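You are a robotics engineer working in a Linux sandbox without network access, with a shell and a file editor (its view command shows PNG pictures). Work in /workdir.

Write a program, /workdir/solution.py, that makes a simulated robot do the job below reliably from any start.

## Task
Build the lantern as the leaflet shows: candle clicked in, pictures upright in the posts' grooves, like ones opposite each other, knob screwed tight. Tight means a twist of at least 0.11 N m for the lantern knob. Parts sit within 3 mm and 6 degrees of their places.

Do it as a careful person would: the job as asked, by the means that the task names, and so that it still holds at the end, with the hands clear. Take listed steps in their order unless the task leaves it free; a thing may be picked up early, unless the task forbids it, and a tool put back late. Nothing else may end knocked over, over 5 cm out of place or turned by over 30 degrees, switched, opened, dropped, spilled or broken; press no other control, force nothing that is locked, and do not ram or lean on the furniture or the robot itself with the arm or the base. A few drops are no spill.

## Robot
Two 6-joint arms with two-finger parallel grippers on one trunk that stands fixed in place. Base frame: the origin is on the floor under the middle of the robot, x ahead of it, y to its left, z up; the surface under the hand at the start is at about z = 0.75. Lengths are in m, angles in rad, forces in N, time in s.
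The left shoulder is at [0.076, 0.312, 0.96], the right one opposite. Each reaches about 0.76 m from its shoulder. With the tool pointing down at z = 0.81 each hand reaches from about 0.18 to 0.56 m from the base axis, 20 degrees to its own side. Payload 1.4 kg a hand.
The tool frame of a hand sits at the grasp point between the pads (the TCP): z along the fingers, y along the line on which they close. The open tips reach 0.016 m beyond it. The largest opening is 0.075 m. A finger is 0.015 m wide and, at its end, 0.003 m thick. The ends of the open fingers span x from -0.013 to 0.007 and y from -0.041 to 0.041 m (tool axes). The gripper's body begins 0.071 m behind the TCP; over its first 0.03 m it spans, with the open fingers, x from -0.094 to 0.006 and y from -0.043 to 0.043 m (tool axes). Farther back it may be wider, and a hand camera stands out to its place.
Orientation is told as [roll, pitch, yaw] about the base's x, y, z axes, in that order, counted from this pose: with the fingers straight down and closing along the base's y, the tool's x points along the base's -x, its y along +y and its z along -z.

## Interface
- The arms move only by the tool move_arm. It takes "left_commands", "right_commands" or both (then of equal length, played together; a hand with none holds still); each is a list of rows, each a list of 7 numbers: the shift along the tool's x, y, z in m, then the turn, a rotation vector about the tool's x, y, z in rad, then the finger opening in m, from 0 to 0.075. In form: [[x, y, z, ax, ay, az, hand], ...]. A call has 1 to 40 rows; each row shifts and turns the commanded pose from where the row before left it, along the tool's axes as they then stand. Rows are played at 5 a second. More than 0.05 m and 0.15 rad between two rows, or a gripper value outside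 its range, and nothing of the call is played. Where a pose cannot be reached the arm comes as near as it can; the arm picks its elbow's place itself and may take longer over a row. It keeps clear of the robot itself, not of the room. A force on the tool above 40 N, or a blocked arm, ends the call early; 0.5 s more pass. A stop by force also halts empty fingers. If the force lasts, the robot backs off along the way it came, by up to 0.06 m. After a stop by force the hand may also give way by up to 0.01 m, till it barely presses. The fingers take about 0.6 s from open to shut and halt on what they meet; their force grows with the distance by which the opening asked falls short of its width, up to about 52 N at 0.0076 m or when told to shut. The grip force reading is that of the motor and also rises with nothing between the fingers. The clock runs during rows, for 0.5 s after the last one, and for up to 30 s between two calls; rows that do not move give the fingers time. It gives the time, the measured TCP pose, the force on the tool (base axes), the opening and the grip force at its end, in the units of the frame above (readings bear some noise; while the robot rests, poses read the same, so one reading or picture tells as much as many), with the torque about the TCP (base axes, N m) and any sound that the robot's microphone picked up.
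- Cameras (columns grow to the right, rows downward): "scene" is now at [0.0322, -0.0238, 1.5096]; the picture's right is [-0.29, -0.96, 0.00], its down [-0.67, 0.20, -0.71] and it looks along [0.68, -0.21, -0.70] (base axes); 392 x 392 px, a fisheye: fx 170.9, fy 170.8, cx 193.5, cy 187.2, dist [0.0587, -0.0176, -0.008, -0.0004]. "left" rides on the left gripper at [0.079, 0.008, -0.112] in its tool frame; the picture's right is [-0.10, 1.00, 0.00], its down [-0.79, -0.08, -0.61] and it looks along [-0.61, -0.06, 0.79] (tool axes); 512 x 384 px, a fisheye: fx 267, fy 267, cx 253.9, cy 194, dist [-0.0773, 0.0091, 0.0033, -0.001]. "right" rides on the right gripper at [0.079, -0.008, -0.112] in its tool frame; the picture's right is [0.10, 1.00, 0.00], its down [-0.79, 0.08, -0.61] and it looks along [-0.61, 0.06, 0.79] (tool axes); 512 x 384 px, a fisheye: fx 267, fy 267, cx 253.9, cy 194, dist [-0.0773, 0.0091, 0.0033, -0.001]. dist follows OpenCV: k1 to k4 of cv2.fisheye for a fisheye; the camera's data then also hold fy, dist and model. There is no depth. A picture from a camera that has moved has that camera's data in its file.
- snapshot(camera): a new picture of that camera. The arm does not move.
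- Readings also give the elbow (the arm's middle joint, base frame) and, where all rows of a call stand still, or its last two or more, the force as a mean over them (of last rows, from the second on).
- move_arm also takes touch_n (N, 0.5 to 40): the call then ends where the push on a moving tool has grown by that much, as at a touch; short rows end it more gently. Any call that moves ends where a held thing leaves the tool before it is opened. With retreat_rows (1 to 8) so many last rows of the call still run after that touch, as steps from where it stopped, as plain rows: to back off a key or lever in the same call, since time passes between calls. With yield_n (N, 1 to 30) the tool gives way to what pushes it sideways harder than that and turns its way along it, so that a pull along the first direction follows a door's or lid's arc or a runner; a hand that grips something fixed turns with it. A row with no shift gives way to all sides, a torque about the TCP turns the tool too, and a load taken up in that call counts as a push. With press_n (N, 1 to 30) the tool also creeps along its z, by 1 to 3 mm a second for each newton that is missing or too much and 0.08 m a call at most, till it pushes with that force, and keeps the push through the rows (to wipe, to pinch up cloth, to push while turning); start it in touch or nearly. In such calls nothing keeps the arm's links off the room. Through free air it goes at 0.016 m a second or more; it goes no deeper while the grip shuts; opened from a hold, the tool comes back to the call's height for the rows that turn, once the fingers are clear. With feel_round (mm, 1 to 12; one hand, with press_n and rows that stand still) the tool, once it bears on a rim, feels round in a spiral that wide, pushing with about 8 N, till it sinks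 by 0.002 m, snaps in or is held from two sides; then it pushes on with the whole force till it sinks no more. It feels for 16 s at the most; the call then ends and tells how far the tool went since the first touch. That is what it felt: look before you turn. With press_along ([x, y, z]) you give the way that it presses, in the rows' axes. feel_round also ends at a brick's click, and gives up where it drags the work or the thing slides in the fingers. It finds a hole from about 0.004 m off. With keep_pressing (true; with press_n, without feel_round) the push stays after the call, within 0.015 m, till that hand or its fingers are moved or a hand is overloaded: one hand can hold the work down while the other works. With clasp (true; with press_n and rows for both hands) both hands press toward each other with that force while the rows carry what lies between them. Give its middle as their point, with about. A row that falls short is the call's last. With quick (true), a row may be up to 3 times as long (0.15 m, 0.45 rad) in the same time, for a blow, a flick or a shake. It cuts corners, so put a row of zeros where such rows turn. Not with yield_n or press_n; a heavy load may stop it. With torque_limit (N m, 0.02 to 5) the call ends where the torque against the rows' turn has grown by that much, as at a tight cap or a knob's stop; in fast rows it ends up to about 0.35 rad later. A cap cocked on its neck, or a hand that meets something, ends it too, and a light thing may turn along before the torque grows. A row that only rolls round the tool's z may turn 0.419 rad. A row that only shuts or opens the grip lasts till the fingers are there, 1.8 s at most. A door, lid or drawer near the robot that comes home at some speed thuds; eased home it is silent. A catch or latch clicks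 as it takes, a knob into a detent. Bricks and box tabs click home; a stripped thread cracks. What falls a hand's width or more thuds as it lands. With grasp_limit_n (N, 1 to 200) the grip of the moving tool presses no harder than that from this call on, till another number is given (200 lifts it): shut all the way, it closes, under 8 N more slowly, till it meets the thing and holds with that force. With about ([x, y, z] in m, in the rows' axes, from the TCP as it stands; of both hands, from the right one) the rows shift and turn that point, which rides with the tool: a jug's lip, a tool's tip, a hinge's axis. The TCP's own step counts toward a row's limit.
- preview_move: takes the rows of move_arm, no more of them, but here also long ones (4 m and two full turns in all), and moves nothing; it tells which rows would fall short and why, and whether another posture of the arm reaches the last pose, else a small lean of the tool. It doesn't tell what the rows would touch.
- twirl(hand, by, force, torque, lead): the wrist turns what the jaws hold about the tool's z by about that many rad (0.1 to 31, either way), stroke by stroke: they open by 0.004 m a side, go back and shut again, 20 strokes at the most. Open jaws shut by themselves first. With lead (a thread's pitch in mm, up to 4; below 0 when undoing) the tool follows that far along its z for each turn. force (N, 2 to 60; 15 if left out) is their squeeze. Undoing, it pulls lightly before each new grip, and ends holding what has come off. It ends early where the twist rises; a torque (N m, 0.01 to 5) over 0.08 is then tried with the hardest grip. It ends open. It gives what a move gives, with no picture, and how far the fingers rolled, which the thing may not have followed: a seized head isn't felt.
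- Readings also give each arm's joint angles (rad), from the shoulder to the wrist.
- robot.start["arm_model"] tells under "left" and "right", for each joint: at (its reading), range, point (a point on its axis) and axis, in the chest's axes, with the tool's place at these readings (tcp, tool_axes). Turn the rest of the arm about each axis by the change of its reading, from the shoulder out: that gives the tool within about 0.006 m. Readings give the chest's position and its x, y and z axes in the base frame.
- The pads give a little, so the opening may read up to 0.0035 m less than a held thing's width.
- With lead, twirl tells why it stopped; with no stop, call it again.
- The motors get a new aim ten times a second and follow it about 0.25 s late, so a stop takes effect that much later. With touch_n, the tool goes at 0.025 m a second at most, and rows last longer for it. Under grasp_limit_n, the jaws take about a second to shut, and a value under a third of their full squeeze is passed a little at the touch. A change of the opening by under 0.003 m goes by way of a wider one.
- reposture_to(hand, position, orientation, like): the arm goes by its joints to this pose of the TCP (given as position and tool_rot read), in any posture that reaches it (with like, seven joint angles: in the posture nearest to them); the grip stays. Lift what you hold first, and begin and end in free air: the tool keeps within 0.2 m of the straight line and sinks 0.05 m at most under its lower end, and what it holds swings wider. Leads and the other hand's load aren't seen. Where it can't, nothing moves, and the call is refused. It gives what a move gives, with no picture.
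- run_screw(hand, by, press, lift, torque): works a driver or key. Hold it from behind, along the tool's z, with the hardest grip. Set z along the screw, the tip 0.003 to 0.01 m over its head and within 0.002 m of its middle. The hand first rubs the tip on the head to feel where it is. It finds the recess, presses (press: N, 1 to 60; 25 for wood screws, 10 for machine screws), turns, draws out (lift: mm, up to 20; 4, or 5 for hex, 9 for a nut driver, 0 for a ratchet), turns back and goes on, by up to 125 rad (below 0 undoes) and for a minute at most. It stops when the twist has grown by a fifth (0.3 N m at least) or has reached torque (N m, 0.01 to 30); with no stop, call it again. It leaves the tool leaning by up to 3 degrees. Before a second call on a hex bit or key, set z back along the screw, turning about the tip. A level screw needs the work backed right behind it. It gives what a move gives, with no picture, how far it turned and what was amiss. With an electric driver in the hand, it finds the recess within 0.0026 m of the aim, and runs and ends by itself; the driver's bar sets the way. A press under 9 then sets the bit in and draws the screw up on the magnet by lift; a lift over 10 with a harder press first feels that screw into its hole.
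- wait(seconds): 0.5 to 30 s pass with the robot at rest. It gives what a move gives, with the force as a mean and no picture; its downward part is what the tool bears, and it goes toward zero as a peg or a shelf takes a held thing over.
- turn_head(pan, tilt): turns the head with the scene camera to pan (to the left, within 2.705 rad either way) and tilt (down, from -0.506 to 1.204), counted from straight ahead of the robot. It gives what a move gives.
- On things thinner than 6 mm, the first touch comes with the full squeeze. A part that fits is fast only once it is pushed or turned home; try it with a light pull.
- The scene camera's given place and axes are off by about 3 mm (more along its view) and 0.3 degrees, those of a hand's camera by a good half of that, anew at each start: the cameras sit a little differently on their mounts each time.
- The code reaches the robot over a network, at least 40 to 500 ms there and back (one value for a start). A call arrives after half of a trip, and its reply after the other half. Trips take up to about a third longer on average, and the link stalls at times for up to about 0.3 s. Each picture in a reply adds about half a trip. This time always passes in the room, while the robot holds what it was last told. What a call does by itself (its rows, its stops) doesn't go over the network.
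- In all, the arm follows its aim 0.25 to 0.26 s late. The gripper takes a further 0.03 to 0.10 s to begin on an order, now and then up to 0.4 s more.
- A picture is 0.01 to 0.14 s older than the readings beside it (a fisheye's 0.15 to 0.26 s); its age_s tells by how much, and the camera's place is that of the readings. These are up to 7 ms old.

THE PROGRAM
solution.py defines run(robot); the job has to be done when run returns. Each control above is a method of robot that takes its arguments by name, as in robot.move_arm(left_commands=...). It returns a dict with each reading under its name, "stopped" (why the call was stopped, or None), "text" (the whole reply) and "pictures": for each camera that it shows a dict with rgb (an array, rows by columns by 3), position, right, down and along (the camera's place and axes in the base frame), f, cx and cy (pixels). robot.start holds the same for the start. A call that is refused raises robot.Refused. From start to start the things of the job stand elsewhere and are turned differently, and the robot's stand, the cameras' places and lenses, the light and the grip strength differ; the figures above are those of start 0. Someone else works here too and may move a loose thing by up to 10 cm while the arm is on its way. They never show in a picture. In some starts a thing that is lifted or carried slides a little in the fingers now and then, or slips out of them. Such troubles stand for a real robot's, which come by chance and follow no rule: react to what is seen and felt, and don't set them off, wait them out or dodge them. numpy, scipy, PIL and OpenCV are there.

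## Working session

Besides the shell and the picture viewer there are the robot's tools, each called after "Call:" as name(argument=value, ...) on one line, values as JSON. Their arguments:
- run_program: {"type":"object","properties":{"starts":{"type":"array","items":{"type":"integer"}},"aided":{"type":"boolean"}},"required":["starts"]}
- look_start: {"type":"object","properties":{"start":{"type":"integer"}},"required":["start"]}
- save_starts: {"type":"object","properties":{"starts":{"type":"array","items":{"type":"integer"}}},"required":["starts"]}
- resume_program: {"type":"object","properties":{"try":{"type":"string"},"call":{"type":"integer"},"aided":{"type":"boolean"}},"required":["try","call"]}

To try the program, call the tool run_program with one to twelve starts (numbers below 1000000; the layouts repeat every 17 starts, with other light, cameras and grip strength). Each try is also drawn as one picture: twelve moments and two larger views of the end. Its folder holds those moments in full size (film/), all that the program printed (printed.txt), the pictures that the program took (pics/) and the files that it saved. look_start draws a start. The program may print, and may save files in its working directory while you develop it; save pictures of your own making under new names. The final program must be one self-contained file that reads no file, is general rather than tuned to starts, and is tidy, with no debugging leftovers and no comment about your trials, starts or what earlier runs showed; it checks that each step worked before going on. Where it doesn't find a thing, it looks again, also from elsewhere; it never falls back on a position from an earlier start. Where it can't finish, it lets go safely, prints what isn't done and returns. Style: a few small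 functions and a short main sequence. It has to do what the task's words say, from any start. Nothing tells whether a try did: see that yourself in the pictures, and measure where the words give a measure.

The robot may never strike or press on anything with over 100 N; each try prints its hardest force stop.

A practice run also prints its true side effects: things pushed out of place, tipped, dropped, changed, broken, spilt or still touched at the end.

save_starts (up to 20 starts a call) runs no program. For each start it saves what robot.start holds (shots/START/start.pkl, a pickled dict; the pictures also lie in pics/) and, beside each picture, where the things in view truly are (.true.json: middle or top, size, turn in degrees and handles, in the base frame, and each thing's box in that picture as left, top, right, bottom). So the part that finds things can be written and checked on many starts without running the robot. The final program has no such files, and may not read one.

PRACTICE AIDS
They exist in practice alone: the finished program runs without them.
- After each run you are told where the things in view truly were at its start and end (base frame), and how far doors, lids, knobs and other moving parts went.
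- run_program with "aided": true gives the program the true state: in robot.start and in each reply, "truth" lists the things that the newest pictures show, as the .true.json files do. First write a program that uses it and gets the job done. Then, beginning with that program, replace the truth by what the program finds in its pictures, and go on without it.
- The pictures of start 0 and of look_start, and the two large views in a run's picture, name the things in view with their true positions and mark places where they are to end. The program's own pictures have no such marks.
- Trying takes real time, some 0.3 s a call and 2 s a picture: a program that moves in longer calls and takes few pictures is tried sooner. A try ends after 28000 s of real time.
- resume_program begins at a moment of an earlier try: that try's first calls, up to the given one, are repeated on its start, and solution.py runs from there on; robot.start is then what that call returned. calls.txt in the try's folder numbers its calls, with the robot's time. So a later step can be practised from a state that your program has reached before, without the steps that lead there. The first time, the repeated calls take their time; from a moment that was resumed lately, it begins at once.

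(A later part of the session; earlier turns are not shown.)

```bash
cd /workdir; cat src/e_arm.py src/f_bench.py
```

```text
# ---------------------------------------------------------------- the arms

BAND = np.array([6, 17, 12, 12, 11, 11]) * 1e-3      # friction holds a joint this far from its aim (rad)
STIFFNESS = np.array([80, 80, 80, 10, 10, 10.0])     # N m per rad
SLACK = spread(0.7, 0.7, 0.7, 0.25, 0.25, 0.25)


class Arm(Node):
    """An arm's true tool pose: its readings, with joint offsets, sag and a shift that the filter learns."""
    size = 21

    def __init__(self, world, robot, name):
        super().__init__(world, name)
        self.robot, self.side, self.q = robot, SIDE[name], np.zeros(6)
        self.set(None, np.eye(4), SLACK)
        self.errors[6:12] = 0, 0.001, 0.001, 0.012, 0.012, 0
        sigmas = np.r_[np.array([0.7, 1, 1.5, 2.5, 2.5, 2.5]) * DEG, 0, 0.002, 0.003, 0.006, 0.006, 0.003, 0.01, 0.004, 0.005]
        world.cov[self.slot[6:], self.slot[6:]] = sigmas ** 2
        self.camera = Node(world, name + ' camera')
        mount = at(0.079, 0.0077 * self.side, -0.1122, (90 + 5.6 * self.side) * DEG) @ turn(0, -37.73 * DEG)
        self.camera.set(self, mount, spread(1.2, 1.2, 1.2, 0.2, 0.2, 0.2))
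        picture = robot.start['pictures'][name]
        self.camera.grey = table_colour(picture)
        self.read(robot.start)
        self.camera_to_tool = inv(picture_pose(picture)) @ forward(self.side, self.q)[0]
        self.aim, self.grip = self.q, OPEN
        self.centre, self.way = np.zeros(6), np.zeros(6)

    def bearing(self, point):
        return np.arctan2(point[1] - 0.3 * self.side, point[0] - 0.06)

    def load(self, q):
        """The torque of the arm's own weight on each joint."""
        T, points, axes = forward(self.side, q)
        centres = np.array([points[1:3].mean(0), points[2:4].mean(0), points[3], points[4], put(T, [-0.03, 0, -0.1])])
        weights = np.outer([1.2, 1.0, 0.4, 0.4, 0.8], [0, 0, -9.8])
        return np.array([np.cross(centres - points[j], weights)[np.clip(j - 1, 0, 4):].sum(0) @ axes[j] for j in range(6)])

    def truly(self, q, load):
        T, points, axes = forward(self.side, q + self.errors[:6] + self.errors[6:12] * load)
        return at(*self.errors[12:]) @ T @ self.local, np.c_[np.cross(points, axes), axes].T

    @property
    def pose(self):
        return self.truly(self.q, self.weight)[0]

    def rates(self):
        J, screws = super().rates(), self.truly(self.q, self.weight)[1]
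        J[:, self.slot[6:]] = np.c_[screws, screws * self.weight, np.eye(6)[:, :3]]
        return J

    def joints_for(self, T):
        """The joint readings at which the tool truly has the pose T."""
        q = backward(self.side, at(*-self.errors[12:]) @ T @ inv(self.local))
        return q - self.errors[:6] - self.errors[6:12] * self.load(q)

    def note(self, reading):
        """Takes a new tool pose from the readings. The play in the joints changes as they move."""
        q = backward(self.side, reading)
        kept, slot = np.exp(-np.abs(q - self.q).max() / 0.1), self.slot[:6]
        self.world.cov[slot] *= kept
        self.world.cov[:, slot] *= kept
        self.loosen((1 - kept ** 2) * SLACK)
        self.local, self.q, self.weight = twist(kept * untwist(self.local)), q, self.load(q)

    def read(self, reply):
        T = at(*reply[self.name + '_position'])
        T[:3, :3] = Rotation.from_euler('xyz', reply[self.name + '_tool_rot']).as_matrix()
        self.note(T @ DOWN)
        self.opening = reply[self.name + '_opening']
        self.shape = hand_shape(round(self.opening / MM))

    def sync(self):
        """Makes the arm's aim known again: it aims at where it stands."""
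        T = forward(self.side, self.q)[0] @ DOWN
        try:
            self.read(self.robot.reposture_to(hand=self.name, position=T[:3, 3].tolist(), like=np.insert(self.q, 2, 0).tolist(),
                                              orientation=Rotation.from_matrix(T[:3, :3]).as_euler('xyz').tolist()))
        except self.robot.Refused:
            pass
        self.aim = backward(self.side, T @ DOWN)

    def rows(self, aims):
        """Rows of move_arm that take the arm's aim through these joint angles."""
        rows, last = [], self.aim
        for aim in aims:
            step = untwist(inv(forward(self.side, last)[0]) @ forward(self.side, aim)[0])
            count = int(max(norm(step[:3]) / 0.04, norm(step[3:]) / 0.12)) + 1
            poses = [forward(self.side, q)[0] for q in np.linspace(last, aim, count + 1)]
            rows += [[*untwist(inv(a) @ b).tolist(), self.grip] for a, b in zip(poses, poses[1:])]
            last = aim
        return rows

    def play(self, aims, rest=1, **options):
        rows = self.rows(aims) + [[0] * 6 + [self.grip]] * rest
        for first in range(0, len(rows), 40):
            reply = self.robot.move_arm(**{self.name + '_commands': rows[first:first + 40]}, **options)
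            self.read(reply)
            if reply['stopped'] or 'out of reach' in reply['text']:
                self.sync()
                raise Failed(f"the {self.name} arm was stopped: {reply['stopped'] or 'out of reach'}")
        self.aim = aims[-1] if len(aims) else self.aim

    def move(self, path, free=True):
        """Takes the joints through these readings, aiming past each by the friction of its joint."""
        q, aim, aims, moved = self.q, self.aim, [], np.zeros(6, bool)
        for target in path:
            moves = np.abs(target - q) > 2e-3
            self.way, q, moved = np.where(moves, np.sign(target - q), self.way), np.where(moves, target, q), moved | moves
            aims.append(np.where(moved, target + self.centre + self.way * BAND, aim))
        far = np.abs(q - self.q) > 0.02
        self.play(aims)
        if free:
            self.centre = self.centre + 0.6 * far * (path[-1] - self.q)

    def line(self, T, step=8 * MM, free=True):
        """Moves the tool straight to the true pose T."""
        start = self.pose
        shift = untwist(inv(start) @ T)
        count = int(max(norm(shift[:3]), 0.2 * norm(shift[3:])) / step) + 1
        self.move([self.joints_for(start @ twist(shift * k / count)) for k in range(1, count + 1)], free)

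    def settle(self, T, point=(0, 0, 0), tolerance=0.5 * MM):
        """Brings the point that rides with the tool to where the pose T has it. The joints stick over
        small moves, so each try backs off a little and comes in again from above."""
        for _ in range(7):
            miss = put(self.pose, point) - put(T, point)
            if norm(miss * [1, 1, 0.5]) < tolerance and norm(untwist(inv(T) @ self.pose)[3:]) < tolerance / 0.05:
                return
            q = self.joints_for(T)
            descent = q - self.joints_for(at(z=5 * MM) @ T)
            self.way = np.where(descent < -1e-3, -1, 1)
            run_up, aim = self.way * np.maximum(np.abs(descent), 0.6 * BAND), q + self.centre + self.way * BAND
            back = aim - run_up - 2 * self.way * BAND
            self.play([back, back, aim - run_up, aim - run_up / 2, aim])
            self.centre = self.centre + 0.7 * (q - self.q)

    def press(self, T, force, rows=5):
        """Aims at the pose T and as far beyond it as makes the tool push with this force."""
        q = self.joints_for(T)
        _, points, axes = forward(self.side, q)
        torque = np.cross(axes, T[:3, 3] - points) @ force
        aim = q + self.centre + torque / STIFFNESS + np.clip(torque / STIFFNESS, -BAND, BAND)
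        self.play(np.linspace(self.aim, aim, rows + 1)[1:])

    def relax(self):
        """Aims at where the arm stands, so that it pushes on nothing."""
        self.play([self.q + self.centre])

    def fingers(self, opening, limit=200):
        self.grip = float(opening)
        self.play([], rest=3, grasp_limit_n=limit)


# ---------------------------------------------------------------- finding things and getting about

# the match at which a thing counts as seen, in the order in which things are fitted to a picture
SEEN = {'base': 0.6, 'large roof': 0.7, 'top frame': 0.6, 'small roof': 0.7, 'post': 0.6, 'rack': 0.5,
        'fish panel': 0.45, 'blossom panel': 0.35, 'knob': 0.6, 'candle': 0.35}
ROUND = ('candle', 'knob')


def strain(q):
    """How awkward a posture is."""
    return np.inf if leeway(q) < 0.03 else 0.15 / (leeway(q) + 0.05) + 0.3 * (q[4] - np.pi / 2) ** 2 + 0.05 * q[5] ** 2


class Bench(World):
    """The table with the kit on it, the robot at it, and what is known of both."""

    def __init__(self, robot):
        super().__init__()
        self.robot, self.body, self.head, self.leaflet = robot, Node(self, 'robot'), Node(self, 'scene'), Node(self, 'leaflet')
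        self.body.known = True
        self.arms = [Arm(self, robot, name) for name in SIDE]
        self.rack, self.base, self.candle, self.frame, self.large, self.small, self.knob = (
            Node(self, name) for name in ('rack', 'base', 'candle', 'top frame', 'large roof', 'small roof', 'knob'))
        self.posts = [Node(self, 'post') for _ in range(4)]
        self.panels = [Node(self, kind + ' panel') for kind in ('blossom', 'fish', 'fish', 'blossom')]

    def other(self, arm):
        return self.arms[arm is self.arms[0]]

    def snapshot(self, camera):
        name = camera.name.split()[0]
        picture = self.robot.snapshot(camera=name)['pictures'][name]
        if camera is self.head:
            camera.local, camera.grey = picture_pose(picture), table_colour(picture)
        else:
            camera.parent.note(picture_pose(picture) @ camera.parent.camera_to_tool)
        return View(picture, camera)

    def look(self, arm):
        """Fits the things near the arm's camera to a new picture; view.seen tells which were where they should be."""
        view = self.snapshot(arm.camera)
        near = [t for t in self.things() if t.name in SEEN and norm((t.pose - arm.camera.pose)[:3, 3]) < 0.42]
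        view.seen = {}
        for thing in sorted(near, key=lambda t: list(SEEN).index(t.name)):
            thing.loosen(spread(0.05, 0.05, 0.05, 0.03, 0.03, 0.03))
            score = self.fit(view, [thing], SEEN[thing.name])
            if score is not None:
                view.seen[thing] = score >= SEEN[thing.name]
                thing.sighted |= view.seen[thing]
        return view

    def candidates(self, view, part):
        """Poses at which the view may show the part, with their match, the best first."""
        before, found = (part.parent, part.local, part.known, self.cov.copy()), []
        wide = max(6, part.shape.radius / MM / 7)
        yaws = [0] if part.name in ROUND else np.arange(12) * 30 * DEG if part is self.rack else np.arange(4) * 22.5 * DEG
        for spot, yaw in itertools.product(self.spots(view, part, 3 if part.name in ROUND else 2), yaws):
            part.set(None, at(*spot, TABLE + 2 * MM, yaw), spread(wide, wide, 2, 0.1, 0.1, 9))
            score, pose = self.fit(view, part.family(), share=0.4), self.trial[self.nodes.index(part)][0]
            found += [(score, pose)] if score else []
        part.parent, part.local, part.known, self.cov = before
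        found.sort(key=lambda f: -f[0])
        return [f for i, f in enumerate(found) if all(norm((f[1] - g[1])[:2, 3]) > 0.03 for g in found[:i])]

    def obstacles(self, arm, without=()):
        return [(t.shape, t.pose) for t in self.things() if t not in arm.family() and t not in without]

    def bodies(self, arm, T):
        """The hand and what it holds, with the tool at the pose T."""
        held = [(t.shape, T @ inv(arm.pose) @ t.pose) for t in arm.family()[1:] if t.shape]
        return [(hand_shape(round(max(arm.grip, arm.opening) / MM)), T)] + held

    def travel(self, arm, T):
        """Takes the tool to the pose T by a clear way: ways grow from both ends, by chance, till two can be joined."""
        start, goal, obstacles = arm.q, arm.joints_for(T), self.obstacles(arm)
        if leeway(goal) < 0:
            raise Failed(f'the {arm.name} arm does not reach far enough')

        def room(q):
            return gap(self.bodies(arm, arm.truly(q, arm.weight)[0]), obstacles, 16 * MM)

        def leg(a, b):
            return np.linspace(a, b, int(np.abs((b - a) * [1, 1, 1, 0.7, 0.6, 0.4]).max() / 0.025) + 2)[1:]

        def clear(a, b):
            return all(room(q) > min(15 * MM, *(g - 1.5 * MM + 0.03 * norm(q - end) for end, g in ends)) for q in RNG.permutation(leg(a, b)))

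        ends, ways = [(start, room(start)), (goal, room(goal))], ([[start]], [[goal]])
        for attempt in range(600):
            mine, theirs = ways[attempt % 2], ways[1 - attempt % 2]
            way = mine[int(len(mine) * RNG.random() ** 2)]
            if attempt:
                shift = RNG.normal([0, 0, 0.05], min(0.005 * attempt, 0.06))
                way = way + [arm.joints_for(at(*shift) @ arm.truly(way[-1], arm.weight)[0])]
                if leeway(way[-1]) < 0 or not clear(way[-2], way[-1]):
                    continue
                mine.append(way)
            for other in (theirs[0], theirs[-1]):
                if clear(way[-1], other[-1]):
                    stops = (way + other[::-1])[::-1 if attempt % 2 else 1]
                    return arm.move(np.concatenate([leg(a, b)[::-2][::-1] for a, b in zip(stops, stops[1:])]))
        raise Failed(f'the {arm.name} arm finds no clear way')

    def park(self, arm):
        arm.grip = arm.grip if len(arm.family()) > 2 else OPEN
        self.travel(arm, tool(0.2, 0.56 * arm.side, 1.0, 1.0 * arm.side, 0.3))

    def viewpoints(self, arm, point, tilt, swing, avoid):
        """Clear tool poses from which the camera sees the point: near it, and about at this tilt and swing."""
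        options, obstacles = [], self.obstacles(arm) + list(avoid)
        blinds = [t for t in self.things() if t not in arm.family() and t.shape.distance(put(inv(t.pose), [point]))[0] > 15 * MM]
        for distance, t, s in itertools.product(np.arange(0.19, 0.4, 0.03), np.arange(-10, 51, 10) * DEG, np.arange(-90, 91, 15) * DEG):
            T = tool(0, 0, 0, arm.bearing(point) + s, t)
            T[:3, 3] = point - put(T @ arm.camera.local, distance * np.array([0, -0.29, 0.96]))
            options.append((strain(backward(arm.side, T)) + 12 * distance + 3 * (t - tilt) ** 2 + 3 * (s - swing) ** 2, T))
        for cost, T in sorted(options, key=lambda o: o[0]):
            if (cost < np.inf and T[2, 3] > TABLE + 0.1 and leeway(arm.joints_for(T)) > 0.03
                    and gap([(hand_shape(75), T)], obstacles) >= 0.03 and not hidden(T @ arm.camera.local, point[None], blinds)[0]):
                yield T

    def face(self, arm, point, tilt=10 * DEG, swing=0.0, avoid=()):
        """Points the arm's camera at the point and looks."""
        arm.grip = OPEN
        for T in itertools.islice(self.viewpoints(arm, np.array(point), tilt, swing, avoid), 0, 12, 3):
            try:
                self.travel(arm, T)
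                return self.look(arm)
            except Failed as trouble:
                print(trouble)
        raise Failed(f'the {arm.name} camera finds no place to look from')

    def guesses(self, part):
        """Where to look for a part: where it was, where the head camera may show it, then all over the table."""
        if part.known:
            yield part.pose[:2, 3]
        for arm in self.arms:
            self.park(arm)
        for _, pose in self.candidates(self.snapshot(self.head), part)[:3]:
            yield pose[:2, 3]
        yield from itertools.product((self.edge + 0.3, self.edge + 0.1), (0.3, 0.1, -0.1, -0.3, -0.5))

    def shows(self, part, place, swing):
        """Looks at this place on the table with the nearer hand. If the part isn't there, it is sought in that picture."""
        arm = self.arms[int(place[1] < 0)]
        if norm(self.other(arm).pose[:2, 3] - place) < 0.25:
            self.park(self.other(arm))
        view = self.face(arm, [*place, TABLE + part.shape.middle[2]], swing=swing * arm.side)
        if not view.seen.get(part):
            self.spot(view, part)
        return view.seen.get(part)

    def spot(self, view, part):
        """Takes the part to be where it matches the view best, if it matches anywhere."""
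        before, part.known, part.sighted = heading(part.pose), False, False
        for score, pose in self.candidates(view, part)[:1]:
            if score >= SEEN[part.name]:
                yaw = heading(pose) if part is self.rack else before + wrap(heading(pose) - before, np.pi / 2)
                part.set(None, at(*pose[:2, 3], TABLE + 2 * MM, yaw), spread(6, 6, 2, 0.1, 0.1, 3))

    def locate(self, part):
        """Makes sure with a hand camera where the part is."""
        for place in self.guesses(part):
            if self.shows(part, place, 0) or part.known and self.shows(part, part.pose[:2, 3], -0.6):
                return
            part.known = False
        raise Failed(f'the {part.name} is not to be seen')

    def shade(self, view, part, points):
        """The logarithm of the colour at those of the part's points that show, else nan."""
        points = put(part.pose, points * MM)
        uv = project(view.picture, put(inv(view.camera.pose), points))
        shows = usable(view.picture, uv) & ~hidden(view.camera.pose, points, self.things())
        return np.where(shows[:, None], lookup(view.log, uv), np.nan)

    def grooves(self, view, post):
        """For each face of the post: how much the view speaks for a dark groove down its middle."""
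        for k in range(4):
            face = turn(2, k * np.pi / 2)
            lines = [put(face, [(8.3, y, z) for z in range(25, 105, 2)]) for y in (-5, 0, 5)]
            one, middle, two = (self.shade(view, post, line)[:, 0] for line in lines)
            sight = unit(put(inv(post.pose @ face), view.camera.pose[:3, 3])[:2])
            yield np.nansum((np.minimum(one, two) - middle).clip(-0.1, 0.3) - 0.1) * (sight[0] > 0.6)

    def read_rack(self):
        """Looks which way the posts' grooves face, and which picture each panel bears."""
        arm, dark, blue = self.arms[0], 0, []
        face = np.array([(x, y, z) for x in range(-30, 31, 6) for y in (-1.8, 1.8) for z in range(30, 95, 6)])
        for x, direction in ((-0.06, -30), (0.03, -30), (-0.02, -65)):
            point = put(self.rack.pose, [x, -0.06, 0.07])
            view = self.face(arm, point, swing=direction * DEG - arm.bearing(point))
            dark += np.array([list(self.grooves(view, post)) for post in self.posts])
            blue.append([self.shade(view, panel, face) @ [0, -1, 1] for panel in self.panels])
        for post, faces in zip(self.posts, dark):
            post.set(self.rack, post.local @ turn(2, np.argmax(faces + np.roll(faces, -1)) * np.pi / 2), spread(1, 1, 0.5, 1, 1, 2))
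        for rank, i in enumerate(np.argsort(np.nanmedian(blue, axis=(0, 2)))):
            self.panels[i].name = 'fish panel' if rank < 2 else 'blossom panel'
            self.panels[i].shape = SHAPES[self.panels[i].name]

    def overview(self):
        """Finds the larger things in the head camera's picture, and the near edge of the table."""
        view = self.snapshot(self.head)
        grid = table_grid()[:60, 100:160]
        light = lookup(view.log[..., 1], project(view.picture, put(inv(self.head.pose), grid)))
        self.edge = grid[np.argmax(np.median(np.diff(light, axis=0), axis=1)), 0, 0]
        for i, (post, panel) in enumerate(zip(self.posts, self.panels)):
            post.set(self.rack, at(0.052 * i - 0.100, -0.085, 0.008), spread(0.7, 0.7, 0.5, 1, 1, 2))
            panel.set(self.rack, at(0.052 * i - 0.102, 0.04, 0.006, np.pi / 2), spread(1.5, 0.7, 0.5, 2, 0.3, 1))
        for part in (self.rack, self.base, self.frame, self.large, self.small, self.knob, self.candle):
            self.spot(view, part)
            self.leaflet.local, self.leaflet.known = at(*self.rack.pose[:2, 3], TABLE), self.rack.known

    def survey(self):
        """Finds all parts: from the head first, then from close by."""
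        for arm in self.arms:
            arm.sync()
            self.park(arm)
        self.robot.turn_head(pan=-0.15, tilt=1.0)
        self.overview()
        self.locate(self.base)
        self.face(self.arms[int(self.base.pose[1, 3] >= 0)], self.base.pose[:3, 3])
        self.locate(self.rack)
        self.read_rack()
        for part in (self.frame, self.large, self.small, self.knob, self.candle):
            if not (part.known and part.sighted):
                self.locate(part)
```

```bash
cd /workdir; cat src/g_build.py src/h_job.py; cat dev/hooks.py dev/b.sh dev/build.py
```

```text
# ---------------------------------------------------------------- taking and putting

# floor: lowest height of the fingertips on the part, width: between them (mm); step: turn between its grips,
# alike: turn after which it fits its seat again (degrees); entry: height over the seat at which it meets it,
# clear: height at which it is free all round (mm); push: force that takes it home (N)
Kind = collections.namedtuple('Kind', 'floor width step alike entry clear push')
PANEL = Kind(80, 3, 180, 180, 100, 111, 3)
KINDS = {'base': Kind(22.5, 41, 15, 90, 0, 0, 0), 'candle': Kind(12, 34, 15, 15, 9, 9, 15), 'post': Kind(88, 16, 90, 360, 12, 12, 3),
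         'blossom panel': PANEL, 'fish panel': PANEL, 'top frame': Kind(50, 13.6, 90, 90, 11, 11, 6),
         'large roof': Kind(23.5, 34, 90, 90, 64, 78, 3), 'small roof': Kind(19.5, 26, 90, 90, 28, 42, 3),
         'knob': Kind(14, 28, 15, 15, 12, 12, 3)}
PINCH = at(-2 * MM, 0, 7 * MM)       # the middle of the pads, in the tool's axes
BACK = at(z=-45 * MM)                # where the tool waits before a grip and after it


def grip_pose(kind, yaw, tilt, lean=0):
    """The tool's pose in the axes of a part that it holds."""
    height = kind.floor + 8.5 * (np.cos(tilt * DEG) + abs(np.sin(tilt * DEG)))
    return tool(0, 0, height * MM, yaw * DEG, 0) @ turn(0, lean * DEG) @ turn(1, -tilt * DEG) @ inv(PINCH)


class Seat:
    """Where a part belongs: a pose in a thing's axes, shifted as the posts that take the part stand."""

    def __init__(self, holder, local, posts=()):
        self.holder, self.local, self.posts = holder, local, posts

    @property
    def pose(self):
        T = self.local if self.holder is None else self.holder.pose @ self.local
        if not self.posts:
            return T
        mouths = np.array([(6, 0, 112), (0, 6, 112)] if len(self.posts) == 2 else [(0, 0, 112)]) * MM
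        tops = np.array([min(put(inv(T) @ post.pose, mouths)[:, :2] @ [1, 1j], key=abs) for post in self.posts])
        middle, order = tops.mean(), len(tops)
        return T @ at(middle.real, middle.imag, 0, np.angle(((tops - middle) ** order).sum() * (1 if order == 2 else -1)) / order)


class Builder(Bench):
    """Takes parts and puts them in their seats."""

    def holds(self, arm, part, pose, lift, leans=(0,)):
        """The grips (yaw and tilt) with which the arm can hold the part at this pose, with their cost and lean."""
        kind, found, obstacles = KINDS[part.name], {}, self.obstacles(arm, [self.other(arm), *part.family()])
        hand = hand_shape(round(kind.width + 22))
        for yaw, tilt, lean in itertools.product(range(0, 360, kind.step), range(0, 51, 5 if kind.step > 15 else 10), leans):
            T = pose @ grip_pose(kind, yaw, tilt, lean)
            if (yaw, tilt) in found and found[yaw, tilt][0] < 3 or leeway(backward(arm.side, T)) < -0.3:
                continue
            cost = max(strain(arm.joints_for(U)) for U in (T, T @ BACK, at(z=lift) @ T)) + abs(lean) / 2
            room = cost < np.inf and gap([(hand, T), (hand, T @ BACK)], obstacles, 12 * MM)
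            if room > 1.5 * MM:
                found[yaw, tilt] = min(found.get((yaw, tilt), (np.inf,)), (cost + 4 * MM / room + ((tilt - 25) / 30) ** 2, lean))
        return found

    def plan(self, part, pose):
        """The best way to get the part to the pose: cost, arm, grip, the same with its lean, and the part's turn in its seat."""
        kind, options = KINDS[part.name], []
        for arm in self.arms:
            takes = self.holds(arm, part, part.pose, 25 * MM, (0, 3, -3, 6, -6, 9, -9) if kind is PANEL else (0,))
            puts = takes and self.holds(arm, part, pose, (kind.clear + 12) * MM)
            crossing = arm.side * (pose[1, 3] - part.pose[1, 3]) > 0.03 and part is not self.base
            options += [(takes[a][0] + puts[b][0] + 1.5 * crossing, arm, a, takes[a][1], b[0] - a[0]) for a in takes for b in puts
                        if a[1] == b[1] and (b[0] - a[0]) % kind.alike == 0]
        if not options:
            return np.inf, None, None, None, None
        cost, arm, grip, lean, spin = min(options, key=lambda o: o[0])
        return cost, arm, grip_pose(kind, *grip), grip_pose(kind, *grip, lean), turn(2, spin * DEG)

    def take(self, part, seat):
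        """Grips the part so that it can go to the seat, and lifts it."""
        kind = KINDS[part.name]
        _, arm, grip, leaning, spin = self.plan(part, seat.pose)
        if arm is None:
            raise Failed(f'no grip takes the {part.name} to its place')
        if gap([(hand_shape(75), part.pose @ leaning @ BACK)], [(hand_shape(75), self.other(arm).pose)], 0.08) < 0.08:
            self.park(self.other(arm))
        arm.grip = (kind.width + 22) * MM
        self.travel(arm, part.pose @ leaning @ BACK)
        for offset in (at(z=-20 * MM), np.eye(4)):
            if not self.look(arm).seen.get(part):
                raise Failed(f'the {part.name} is not where it was')
            arm.line(part.pose @ leaning @ offset)
        arm.settle(part.pose @ leaning, PINCH[:3, 3], 1.2 * MM)
        arm.fingers(0)
        if not -4.5 * MM < arm.opening - kind.width * MM < 2 * MM or arm.opening < 0.5 * MM:
            arm.fingers((kind.width + 22) * MM)
            arm.line(arm.pose @ BACK)
            raise Failed(f'the fingers missed the {part.name}')
        seat.local = seat.local @ spin
        self.hold(arm, part, inv(grip))
        arm.line(at(z=25 * MM) @ arm.pose, free=False)
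        self.check_hold(arm, part)

    def hold(self, arm, part, local):
        A = adjoint(inv(local) @ PINCH)
        part.set(arm, local, A @ spread(1.5, 0.3, 1.5, 0.7, 2, 0.7) @ A.T)

    def check_hold(self, arm, part):
        """Sees how the part sits in the fingers, even if it has slid."""
        A = adjoint(inv(part.local) @ PINCH)
        for slide in (1, 4):
            part.loosen(A @ spread(1, 0.1, 1, 0.2, 2, 0.2) @ A.T * slide ** 2)
            if self.look(arm).seen.get(part):
                return
        raise Failed(f'the {part.name} does not show in the fingers')

    def over(self, part, seat, height, offset=(0, 0)):
        """The tool pose that has the part this many mm over its seat."""
        return seat.pose @ at(*offset, height * MM) @ inv(part.local)

    def release(self, part, seat):
        """Lets go of the part and draws the hand back."""
        arm, local = part.parent, seat.local if seat.holder else part.pose
        arm.relax()
        arm.fingers((KINDS[part.name].width + 20) * MM)
        part.set(seat.holder, local, spread(1, 1, 1, 0.7, 0.7, 2) if seat.holder else spread(3, 3, 2, 0.1, 0.1, 2))
        arm.line(arm.pose @ BACK)
        return arm

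    def set_down(self, part, seat):
        """Stands the held part on the table."""
        arm = part.parent
        self.travel(arm, self.over(part, seat, 15))
        self.check_hold(arm, part)
        arm.settle(self.over(part, seat, 8), tolerance=1.5 * MM)
        arm.line(self.over(part, seat, -8), free=False)
        seat.local = at(*part.pose[:2, 3], TABLE + 1 * MM, heading(part.pose))
        self.release(part, Seat(None, seat.local))
        part.local = seat.local
        if not self.look(arm).seen.get(part):
            self.locate(part)

    def align(self, part, seat, height, offset):
        """Brings the held part over its seat, as both hand cameras see it."""
        arm, foot = part.parent, part.local[:3, 3]
        for _ in range(4):
            arm.settle(self.over(part, seat, height, offset), foot, 0.4 * MM)
            self.look(self.other(arm))
            self.look(arm)
            miss = untwist(inv(seat.pose @ at(*offset, height * MM)) @ part.pose)
            if norm(miss[:2]) < 0.45 * MM and norm(miss[3:]) < 0.8 * DEG:
                return

    def height(self, part, seat):
        return (inv(seat.pose) @ part.pose)[2, 3] / MM

    def enter(self, part, seat):
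        """Carries the held part to its seat and starts it there. Where it lands on a rim, it is lifted and aimed again."""
        arm, kind = part.parent, KINDS[part.name]
        way = [body for h in (0, kind.entry / 2, kind.clear + 12) for body in self.bodies(arm, self.over(part, seat, h))]
        self.face(self.other(arm), put(seat.pose, [0, 0, kind.entry * MM]), 20 * DEG, avoid=way)
        self.travel(arm, self.over(part, seat, kind.clear + 12))
        self.check_hold(arm, part)
        if kind.clear > kind.entry:
            self.align(part, seat, kind.clear + 3, (0, 0))
            arm.line(at(z=-8 * MM) @ arm.pose, free=False)
        for attempt in range(12):
            offset = 0.45 * MM * np.sqrt(max(attempt - 1, 0)) * np.array([np.cos(2.4 * attempt), np.sin(2.4 * attempt)])
            self.align(part, seat, kind.entry + 2.5, offset)
            arm.line(at(z=(kind.entry - 8 - self.height(part, seat)) * MM) @ arm.pose, 3 * MM, free=False)
            if self.height(part, seat) < kind.entry - 3:
                return
            arm.line(at(z=5 * MM) @ arm.pose, free=False)
            self.check_hold(arm, part)
        raise Failed(f'the {part.name} does not go in')

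    def insert(self, part, seat):
        """Puts the held part in its seat, pushes it home and sees that it stays there."""
        arm, kind = part.parent, KINDS[part.name]
        self.enter(part, seat)
        arm.line(self.over(part, seat, 0), 5 * MM, free=False)
        arm.press(self.over(part, seat, 0), [0, 0, -kind.push])
        self.release(part, seat)
        views = [self.look(arm), self.look(self.other(arm))]
        miss = untwist(inv(seat.pose) @ part.pose)
        if not any(view.seen.get(part) for view in views) or norm(miss[:3]) > 2 * MM:
            raise Failed(f'the {part.name} does not sit in its place')


# ---------------------------------------------------------------- the lantern

SIDES = [turn(2, k * np.pi / 2) @ at(0, PITCH * MM, 0.021) for k in range(4)]
POST_PLACES = [turn(2, k * np.pi / 2) @ at(-PITCH * MM, -PITCH * MM, 0.009) for k in range(4)]


class Lantern(Builder):
    """The leaflet's steps."""

    def attempt(self, part, seat, put_in):
        """Takes the part and puts it in; after a mishap it finds the part again and starts over."""
        for _ in range(5):
            try:
                if part.parent not in self.arms:
                    self.take(part, seat)
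                return put_in(part, seat)
            except Failed as trouble:
                print(trouble)
                self.recover(part)
        raise Failed(f'the {part.name} is not in its place')

    def recover(self, part):
        if part.parent is None:
            self.locate(part)

    def crowding(self, pose):
        """The loose parts that would be in the way of the base at this pose."""
        loose = (self.candle, self.knob, self.frame, self.large, self.small)
        return [p for p in loose if gap([(self.base.shape, pose)], [(p.shape, p.pose)], 0.04) < 0.035]

    def awkwardness(self, pose):
        """How hard it would be to get at the base at this pose, and to slide the panels in."""
        if gap([(self.base.shape, pose)], [(self.rack.shape, self.rack.pose)]) < 8 * MM or put(pose, self.base.shape.points)[:, 0].min() < self.edge:
            return np.inf
        grips = [at(z=0.125) @ grip_pose(PANEL, yaw, tilt) for yaw in (0, 180) for tilt in (15, 30, 40)]
        worst = max(min(strain(backward(1, pose @ side @ grip)) for grip in grips) for side in SIDES)
        return worst + 0.4 * len(self.crowding(pose))

    def place_base(self):
        """Brings the base to a place beside the rack where both hands can work on it."""
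        x0, y0 = max(self.edge + 0.08, 0.28), self.rack.pose[1, 3]
        places = [at(x0 + x, y0 - y, TABLE, yaw * DEG) for x in np.arange(0, 0.2, 0.02) for y in (0.195, 0.21, 0.225) for yaw in range(-30, 31, 10)]
        best = min(places, key=self.awkwardness)
        if self.awkwardness(self.base.pose) < self.awkwardness(best) + 0.3:
            best = self.base.pose
        for part in self.crowding(best):
            self.put_aside(part)
        if norm(best - self.base.pose) > 0.05:
            self.attempt(self.base, Seat(None, best), self.set_down)

    def put_aside(self, part):
        """Stands a part that is in the way on the free table left of the rack."""
        places = [at(self.edge + x, self.rack.pose[1, 3] + y, TABLE) for x in (0.1, 0.16) for y in (0.34, 0.42)]
        obstacles = [(t.shape, t.pose) for t in self.things() if t.name in SEEN]
        places = [T for T in places if gap([(part.shape, T)], obstacles, 0.05) >= 0.05]
        self.attempt(part, Seat(None, min(places, key=lambda T: self.plan(part, T)[0])), self.set_down)

    def insert_candle(self):
        self.attempt(self.candle, Seat(self.base, at(z=0.021)), self.insert)

    def insert_posts(self):
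        """Each post goes to the corner at which its grooves face inward with the least turn; the far ones go first."""
        cost = [[self.plan(post, self.base.pose @ place)[0] for place in POST_PLACES] for post in self.posts]
        order = min(itertools.permutations(range(4)), key=lambda o: sum(min(cost[i][k], 99) for k, i in enumerate(o)))
        self.posts = [self.posts[i] for i in order]
        for k in sorted(range(4), key=lambda k: -norm((self.base.pose @ POST_PLACES[k])[:2, 3] - [0.06, 0.3])):
            self.attempt(self.posts[k], Seat(self.base, POST_PLACES[k]), self.insert)

    def insert_panels(self):
        """The blossom panels go in opposite each other, then the fish panels."""
        free = list(range(4))
        for name in ('blossom panel', 'fish panel'):
            pair = [panel for panel in self.panels if panel.name == name]
            cost = {(p, k): min(self.plan(p, self.base.pose @ SIDES[k])[0], 99) for p in pair for k in free}
            first = min(free, key=lambda k: cost[pair[0], k] + cost[pair[1], (k + 2) % 4])
            for panel, k in zip(pair, (first, (first + 2) % 4)):
                free.remove(k)
                self.attempt(panel, Seat(self.base, SIDES[k], [self.posts[(k + 2) % 4], self.posts[(k + 3) % 4]]), self.insert)

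    def put_on_top(self):
        self.attempt(self.frame, Seat(self.base, at(z=0.121), self.posts), self.insert)
        self.attempt(self.large, Seat(self.frame, at(z=0.011)), self.insert)
        self.attempt(self.small, Seat(self.frame, at(z=0.047)), self.insert)

    def screw_knob(self):
        self.attempt(self.knob, Seat(self.frame, at(z=0.077)), self.insert)
# ---- dev hooks
CK=None
import zlib,base64,pickle,time,traceback,os,builtins,re
np.set_printoptions(precision=2,suppress=True,linewidth=200)
class Spy:
    def __init__(s,robot): s.r=robot;s.n=0;s.truth={};s.t=0;s.last=None;s.log=[]
    def __getattr__(s,k):
        f=getattr(s.r,k)
        if k in('start','Refused'): return f
        def call(**a):
            s.n+=1;r=f(**a);s.t=r.get('t',s.t);s.last=r
            if r.get('truth') is not None and k=='snapshot': s.truth=r['truth']
            for m in re.findall(r'(?:sound|heard|microphone)[^\n]*',r['text']): print('   SOUND',m)
            if r.get('stopped') or 'out of reach' in r['text']: print('   STOP',k,r.get('stopped'),r['text'][:300].replace('\n',' '))
            return r
        return call
def hook(cls,name,before=None,after=None):
    f=getattr(cls,name)
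    def g(s,*a,**k):
        if before: before(s,*a,**k)
        r=f(s,*a,**k)
        if after: after(s,r,*a,**k)
        return r
    setattr(cls,name,g)
SPY=None;B=None;SC=[];NL=[0]
def say(*a): print(f'[{SPY.n} {SPY.t:.0f}s]',*a)
def rel(part,seat): return untwist(inv(seat.pose)@part.pose)*np.repeat([1/MM,1/DEG],3)
hook(Bench,'fit',after=lambda s,r,view,nodes,needed=np.inf,share=0: SC.append((nodes[0],r)) if r is not None and needed<9 else 0)
def looked(s,view,arm):
    NL[0]+=1
    say(f'look {NL[0]} {arm.name}',' '.join(f"{n.name[:3]}{r:.2f}{'' if r>=SEEN[n.name] else '!'}" for n,r in SC));SC.clear()
    os.makedirs('ov',exist_ok=True);cv2.imwrite(f'ov/{NL[0]:03d}.jpg',overlay(s,view,[t for t in s.things() if t.name in SEEN]),[1,92])
def state(b):
    d=[]
    for n in b.nodes:
        e={k:v for k,v in n.__dict__.items() if k not in('world','robot','shape','parent','camera')};e['parent']=n.parent and b.nodes.index(n.parent);d.append(e)
    return dict(nodes=d,cov=b.cov.copy(),edge=b.edge,posts=[b.nodes.index(p) for p in b.posts],n=SPY.n,nl=NL[0])
def restore(b,st):
    for n,e in zip(b.nodes,st['nodes']):
        n.__dict__.update(e);n.parent=None if e['parent'] is None else b.nodes[e['parent']]
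        n.shape=hand_shape(round(n.opening/MM)) if n.name in SIDE else SHAPES.get(n.name)
    b.cov,b.edge,b.posts=st['cov'].copy(),st['edge'],[b.nodes[i] for i in st['posts']];NL[0]=st['nl']
def snapped(s,view,camera):
    os.makedirs('st',exist_ok=True)
    if camera is not s.head: pickle.dump((state(s),camera.parent.name,view.picture,SPY.truth),open(f'st/{NL[0]+1:03d}.pkl','wb'))
hook(Bench,'snapshot',after=snapped)
hook(Bench,'look',after=looked)
hook(Bench,'locate',before=lambda s,p:say('locate',p.name,p.known))
hook(Bench,'spot',after=lambda s,r,v,p:say('spot',p.name,p.known and p.pose[:2,3].round(3).tolist()))
hook(Bench,'read_rack',after=lambda s,r:say('rack',[round(heading(p.pose)/DEG) for p in s.posts],[p.name[:4] for p in s.panels]))
def took(s,r,part,seat): a=part.parent;say('took',part.name,a.name,'opening',a.opening,'tilt',round(np.arccos(-a.pose[2,2])/DEG),'in hand',untwist(inv(G0[0])@part.local)*np.repeat([1/MM,1/DEG],3))
G0=[0]
hook(Builder,'hold',before=lambda s,arm,part,local:G0.__setitem__(0,local))
hook(Builder,'take',before=lambda s,p,seat:say('TAKE',p.name,p.pose[:3,3].round(3).tolist()),after=took)
hook(Builder,'align',after=lambda s,r,part,seat,h,o:say('aligned',h,np.array(o)/MM,rel(part,seat)))
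hook(Builder,'height',after=lambda s,r,part,seat:say('  at',rel(part,seat)))
hook(Builder,'release',before=lambda s,part,seat:say('release',rel(part,seat),SPY.last.get(part.parent.name+'_wrist_force')))
hook(Builder,'insert',after=lambda s,r,part,seat:say('INSERTED',part.name,rel(part,seat)))
NP=[0]
hook(Arm,'play',after=lambda s,r,*a,**k:SPY.log.append((SPY.n,s.name,s.aim,s.q,s.centre,s.way,SPY.last.get(s.name+'_wrist_force'))))
def dev_run(robot,steps):
    global SPY,B
    SPY=Spy(robot);t=time.time()
    try:
        if CK: SPY.start=dict(robot.wait(seconds=0.5),pictures={h:robot.snapshot(camera=h)['pictures'][h] for h in SIDE})
        B=Lantern(SPY)
        if CK: st=pickle.loads(zlib.decompress(base64.b85decode(CK)));restore(B,st);SPY.n=st['n']+3
        for step in steps: say('STEP',step);pickle.dump(state(B),open(f'ck_{step}.pkl','wb'));getattr(B,step)()
        pickle.dump(state(B),open('ck_end.pkl','wb'))
    except Exception: traceback.print_exc(file=__import__('sys').stdout)
    pickle.dump(SPY.log,open('log.pkl','wb'));say('end, real',round(time.time()-t),'cpu',round(time.process_time()))
# usage: b.sh "steps" [checkpoint.pkl]
cd /workdir; python3 dev/build.py dev/draw.py dev/hooks.py "def run(robot): dev_run(robot,'$1'.split())"
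[ -n "$2" ] && python3 -c "
import zlib,base64,pickle
d=open('$2','rb').read();open('solution.py','a').write('CK='+repr(base64.b85encode(zlib.compress(d)))+'\n');print('resume at call',pickle.loads(d)['n'])"
true
import sys,glob
src=''.join(open(f).read() for f in sorted(glob.glob('/workdir/src/[a-z]_*.py')))
for f in sys.argv[1:]: src+='\n'+(open(f).read() if f.endswith('.py') else f+'\n')
compile(src,'solution.py','exec');open('/workdir/solution.py','w').write(src);print(len(src.split('\n')),'lines')
```

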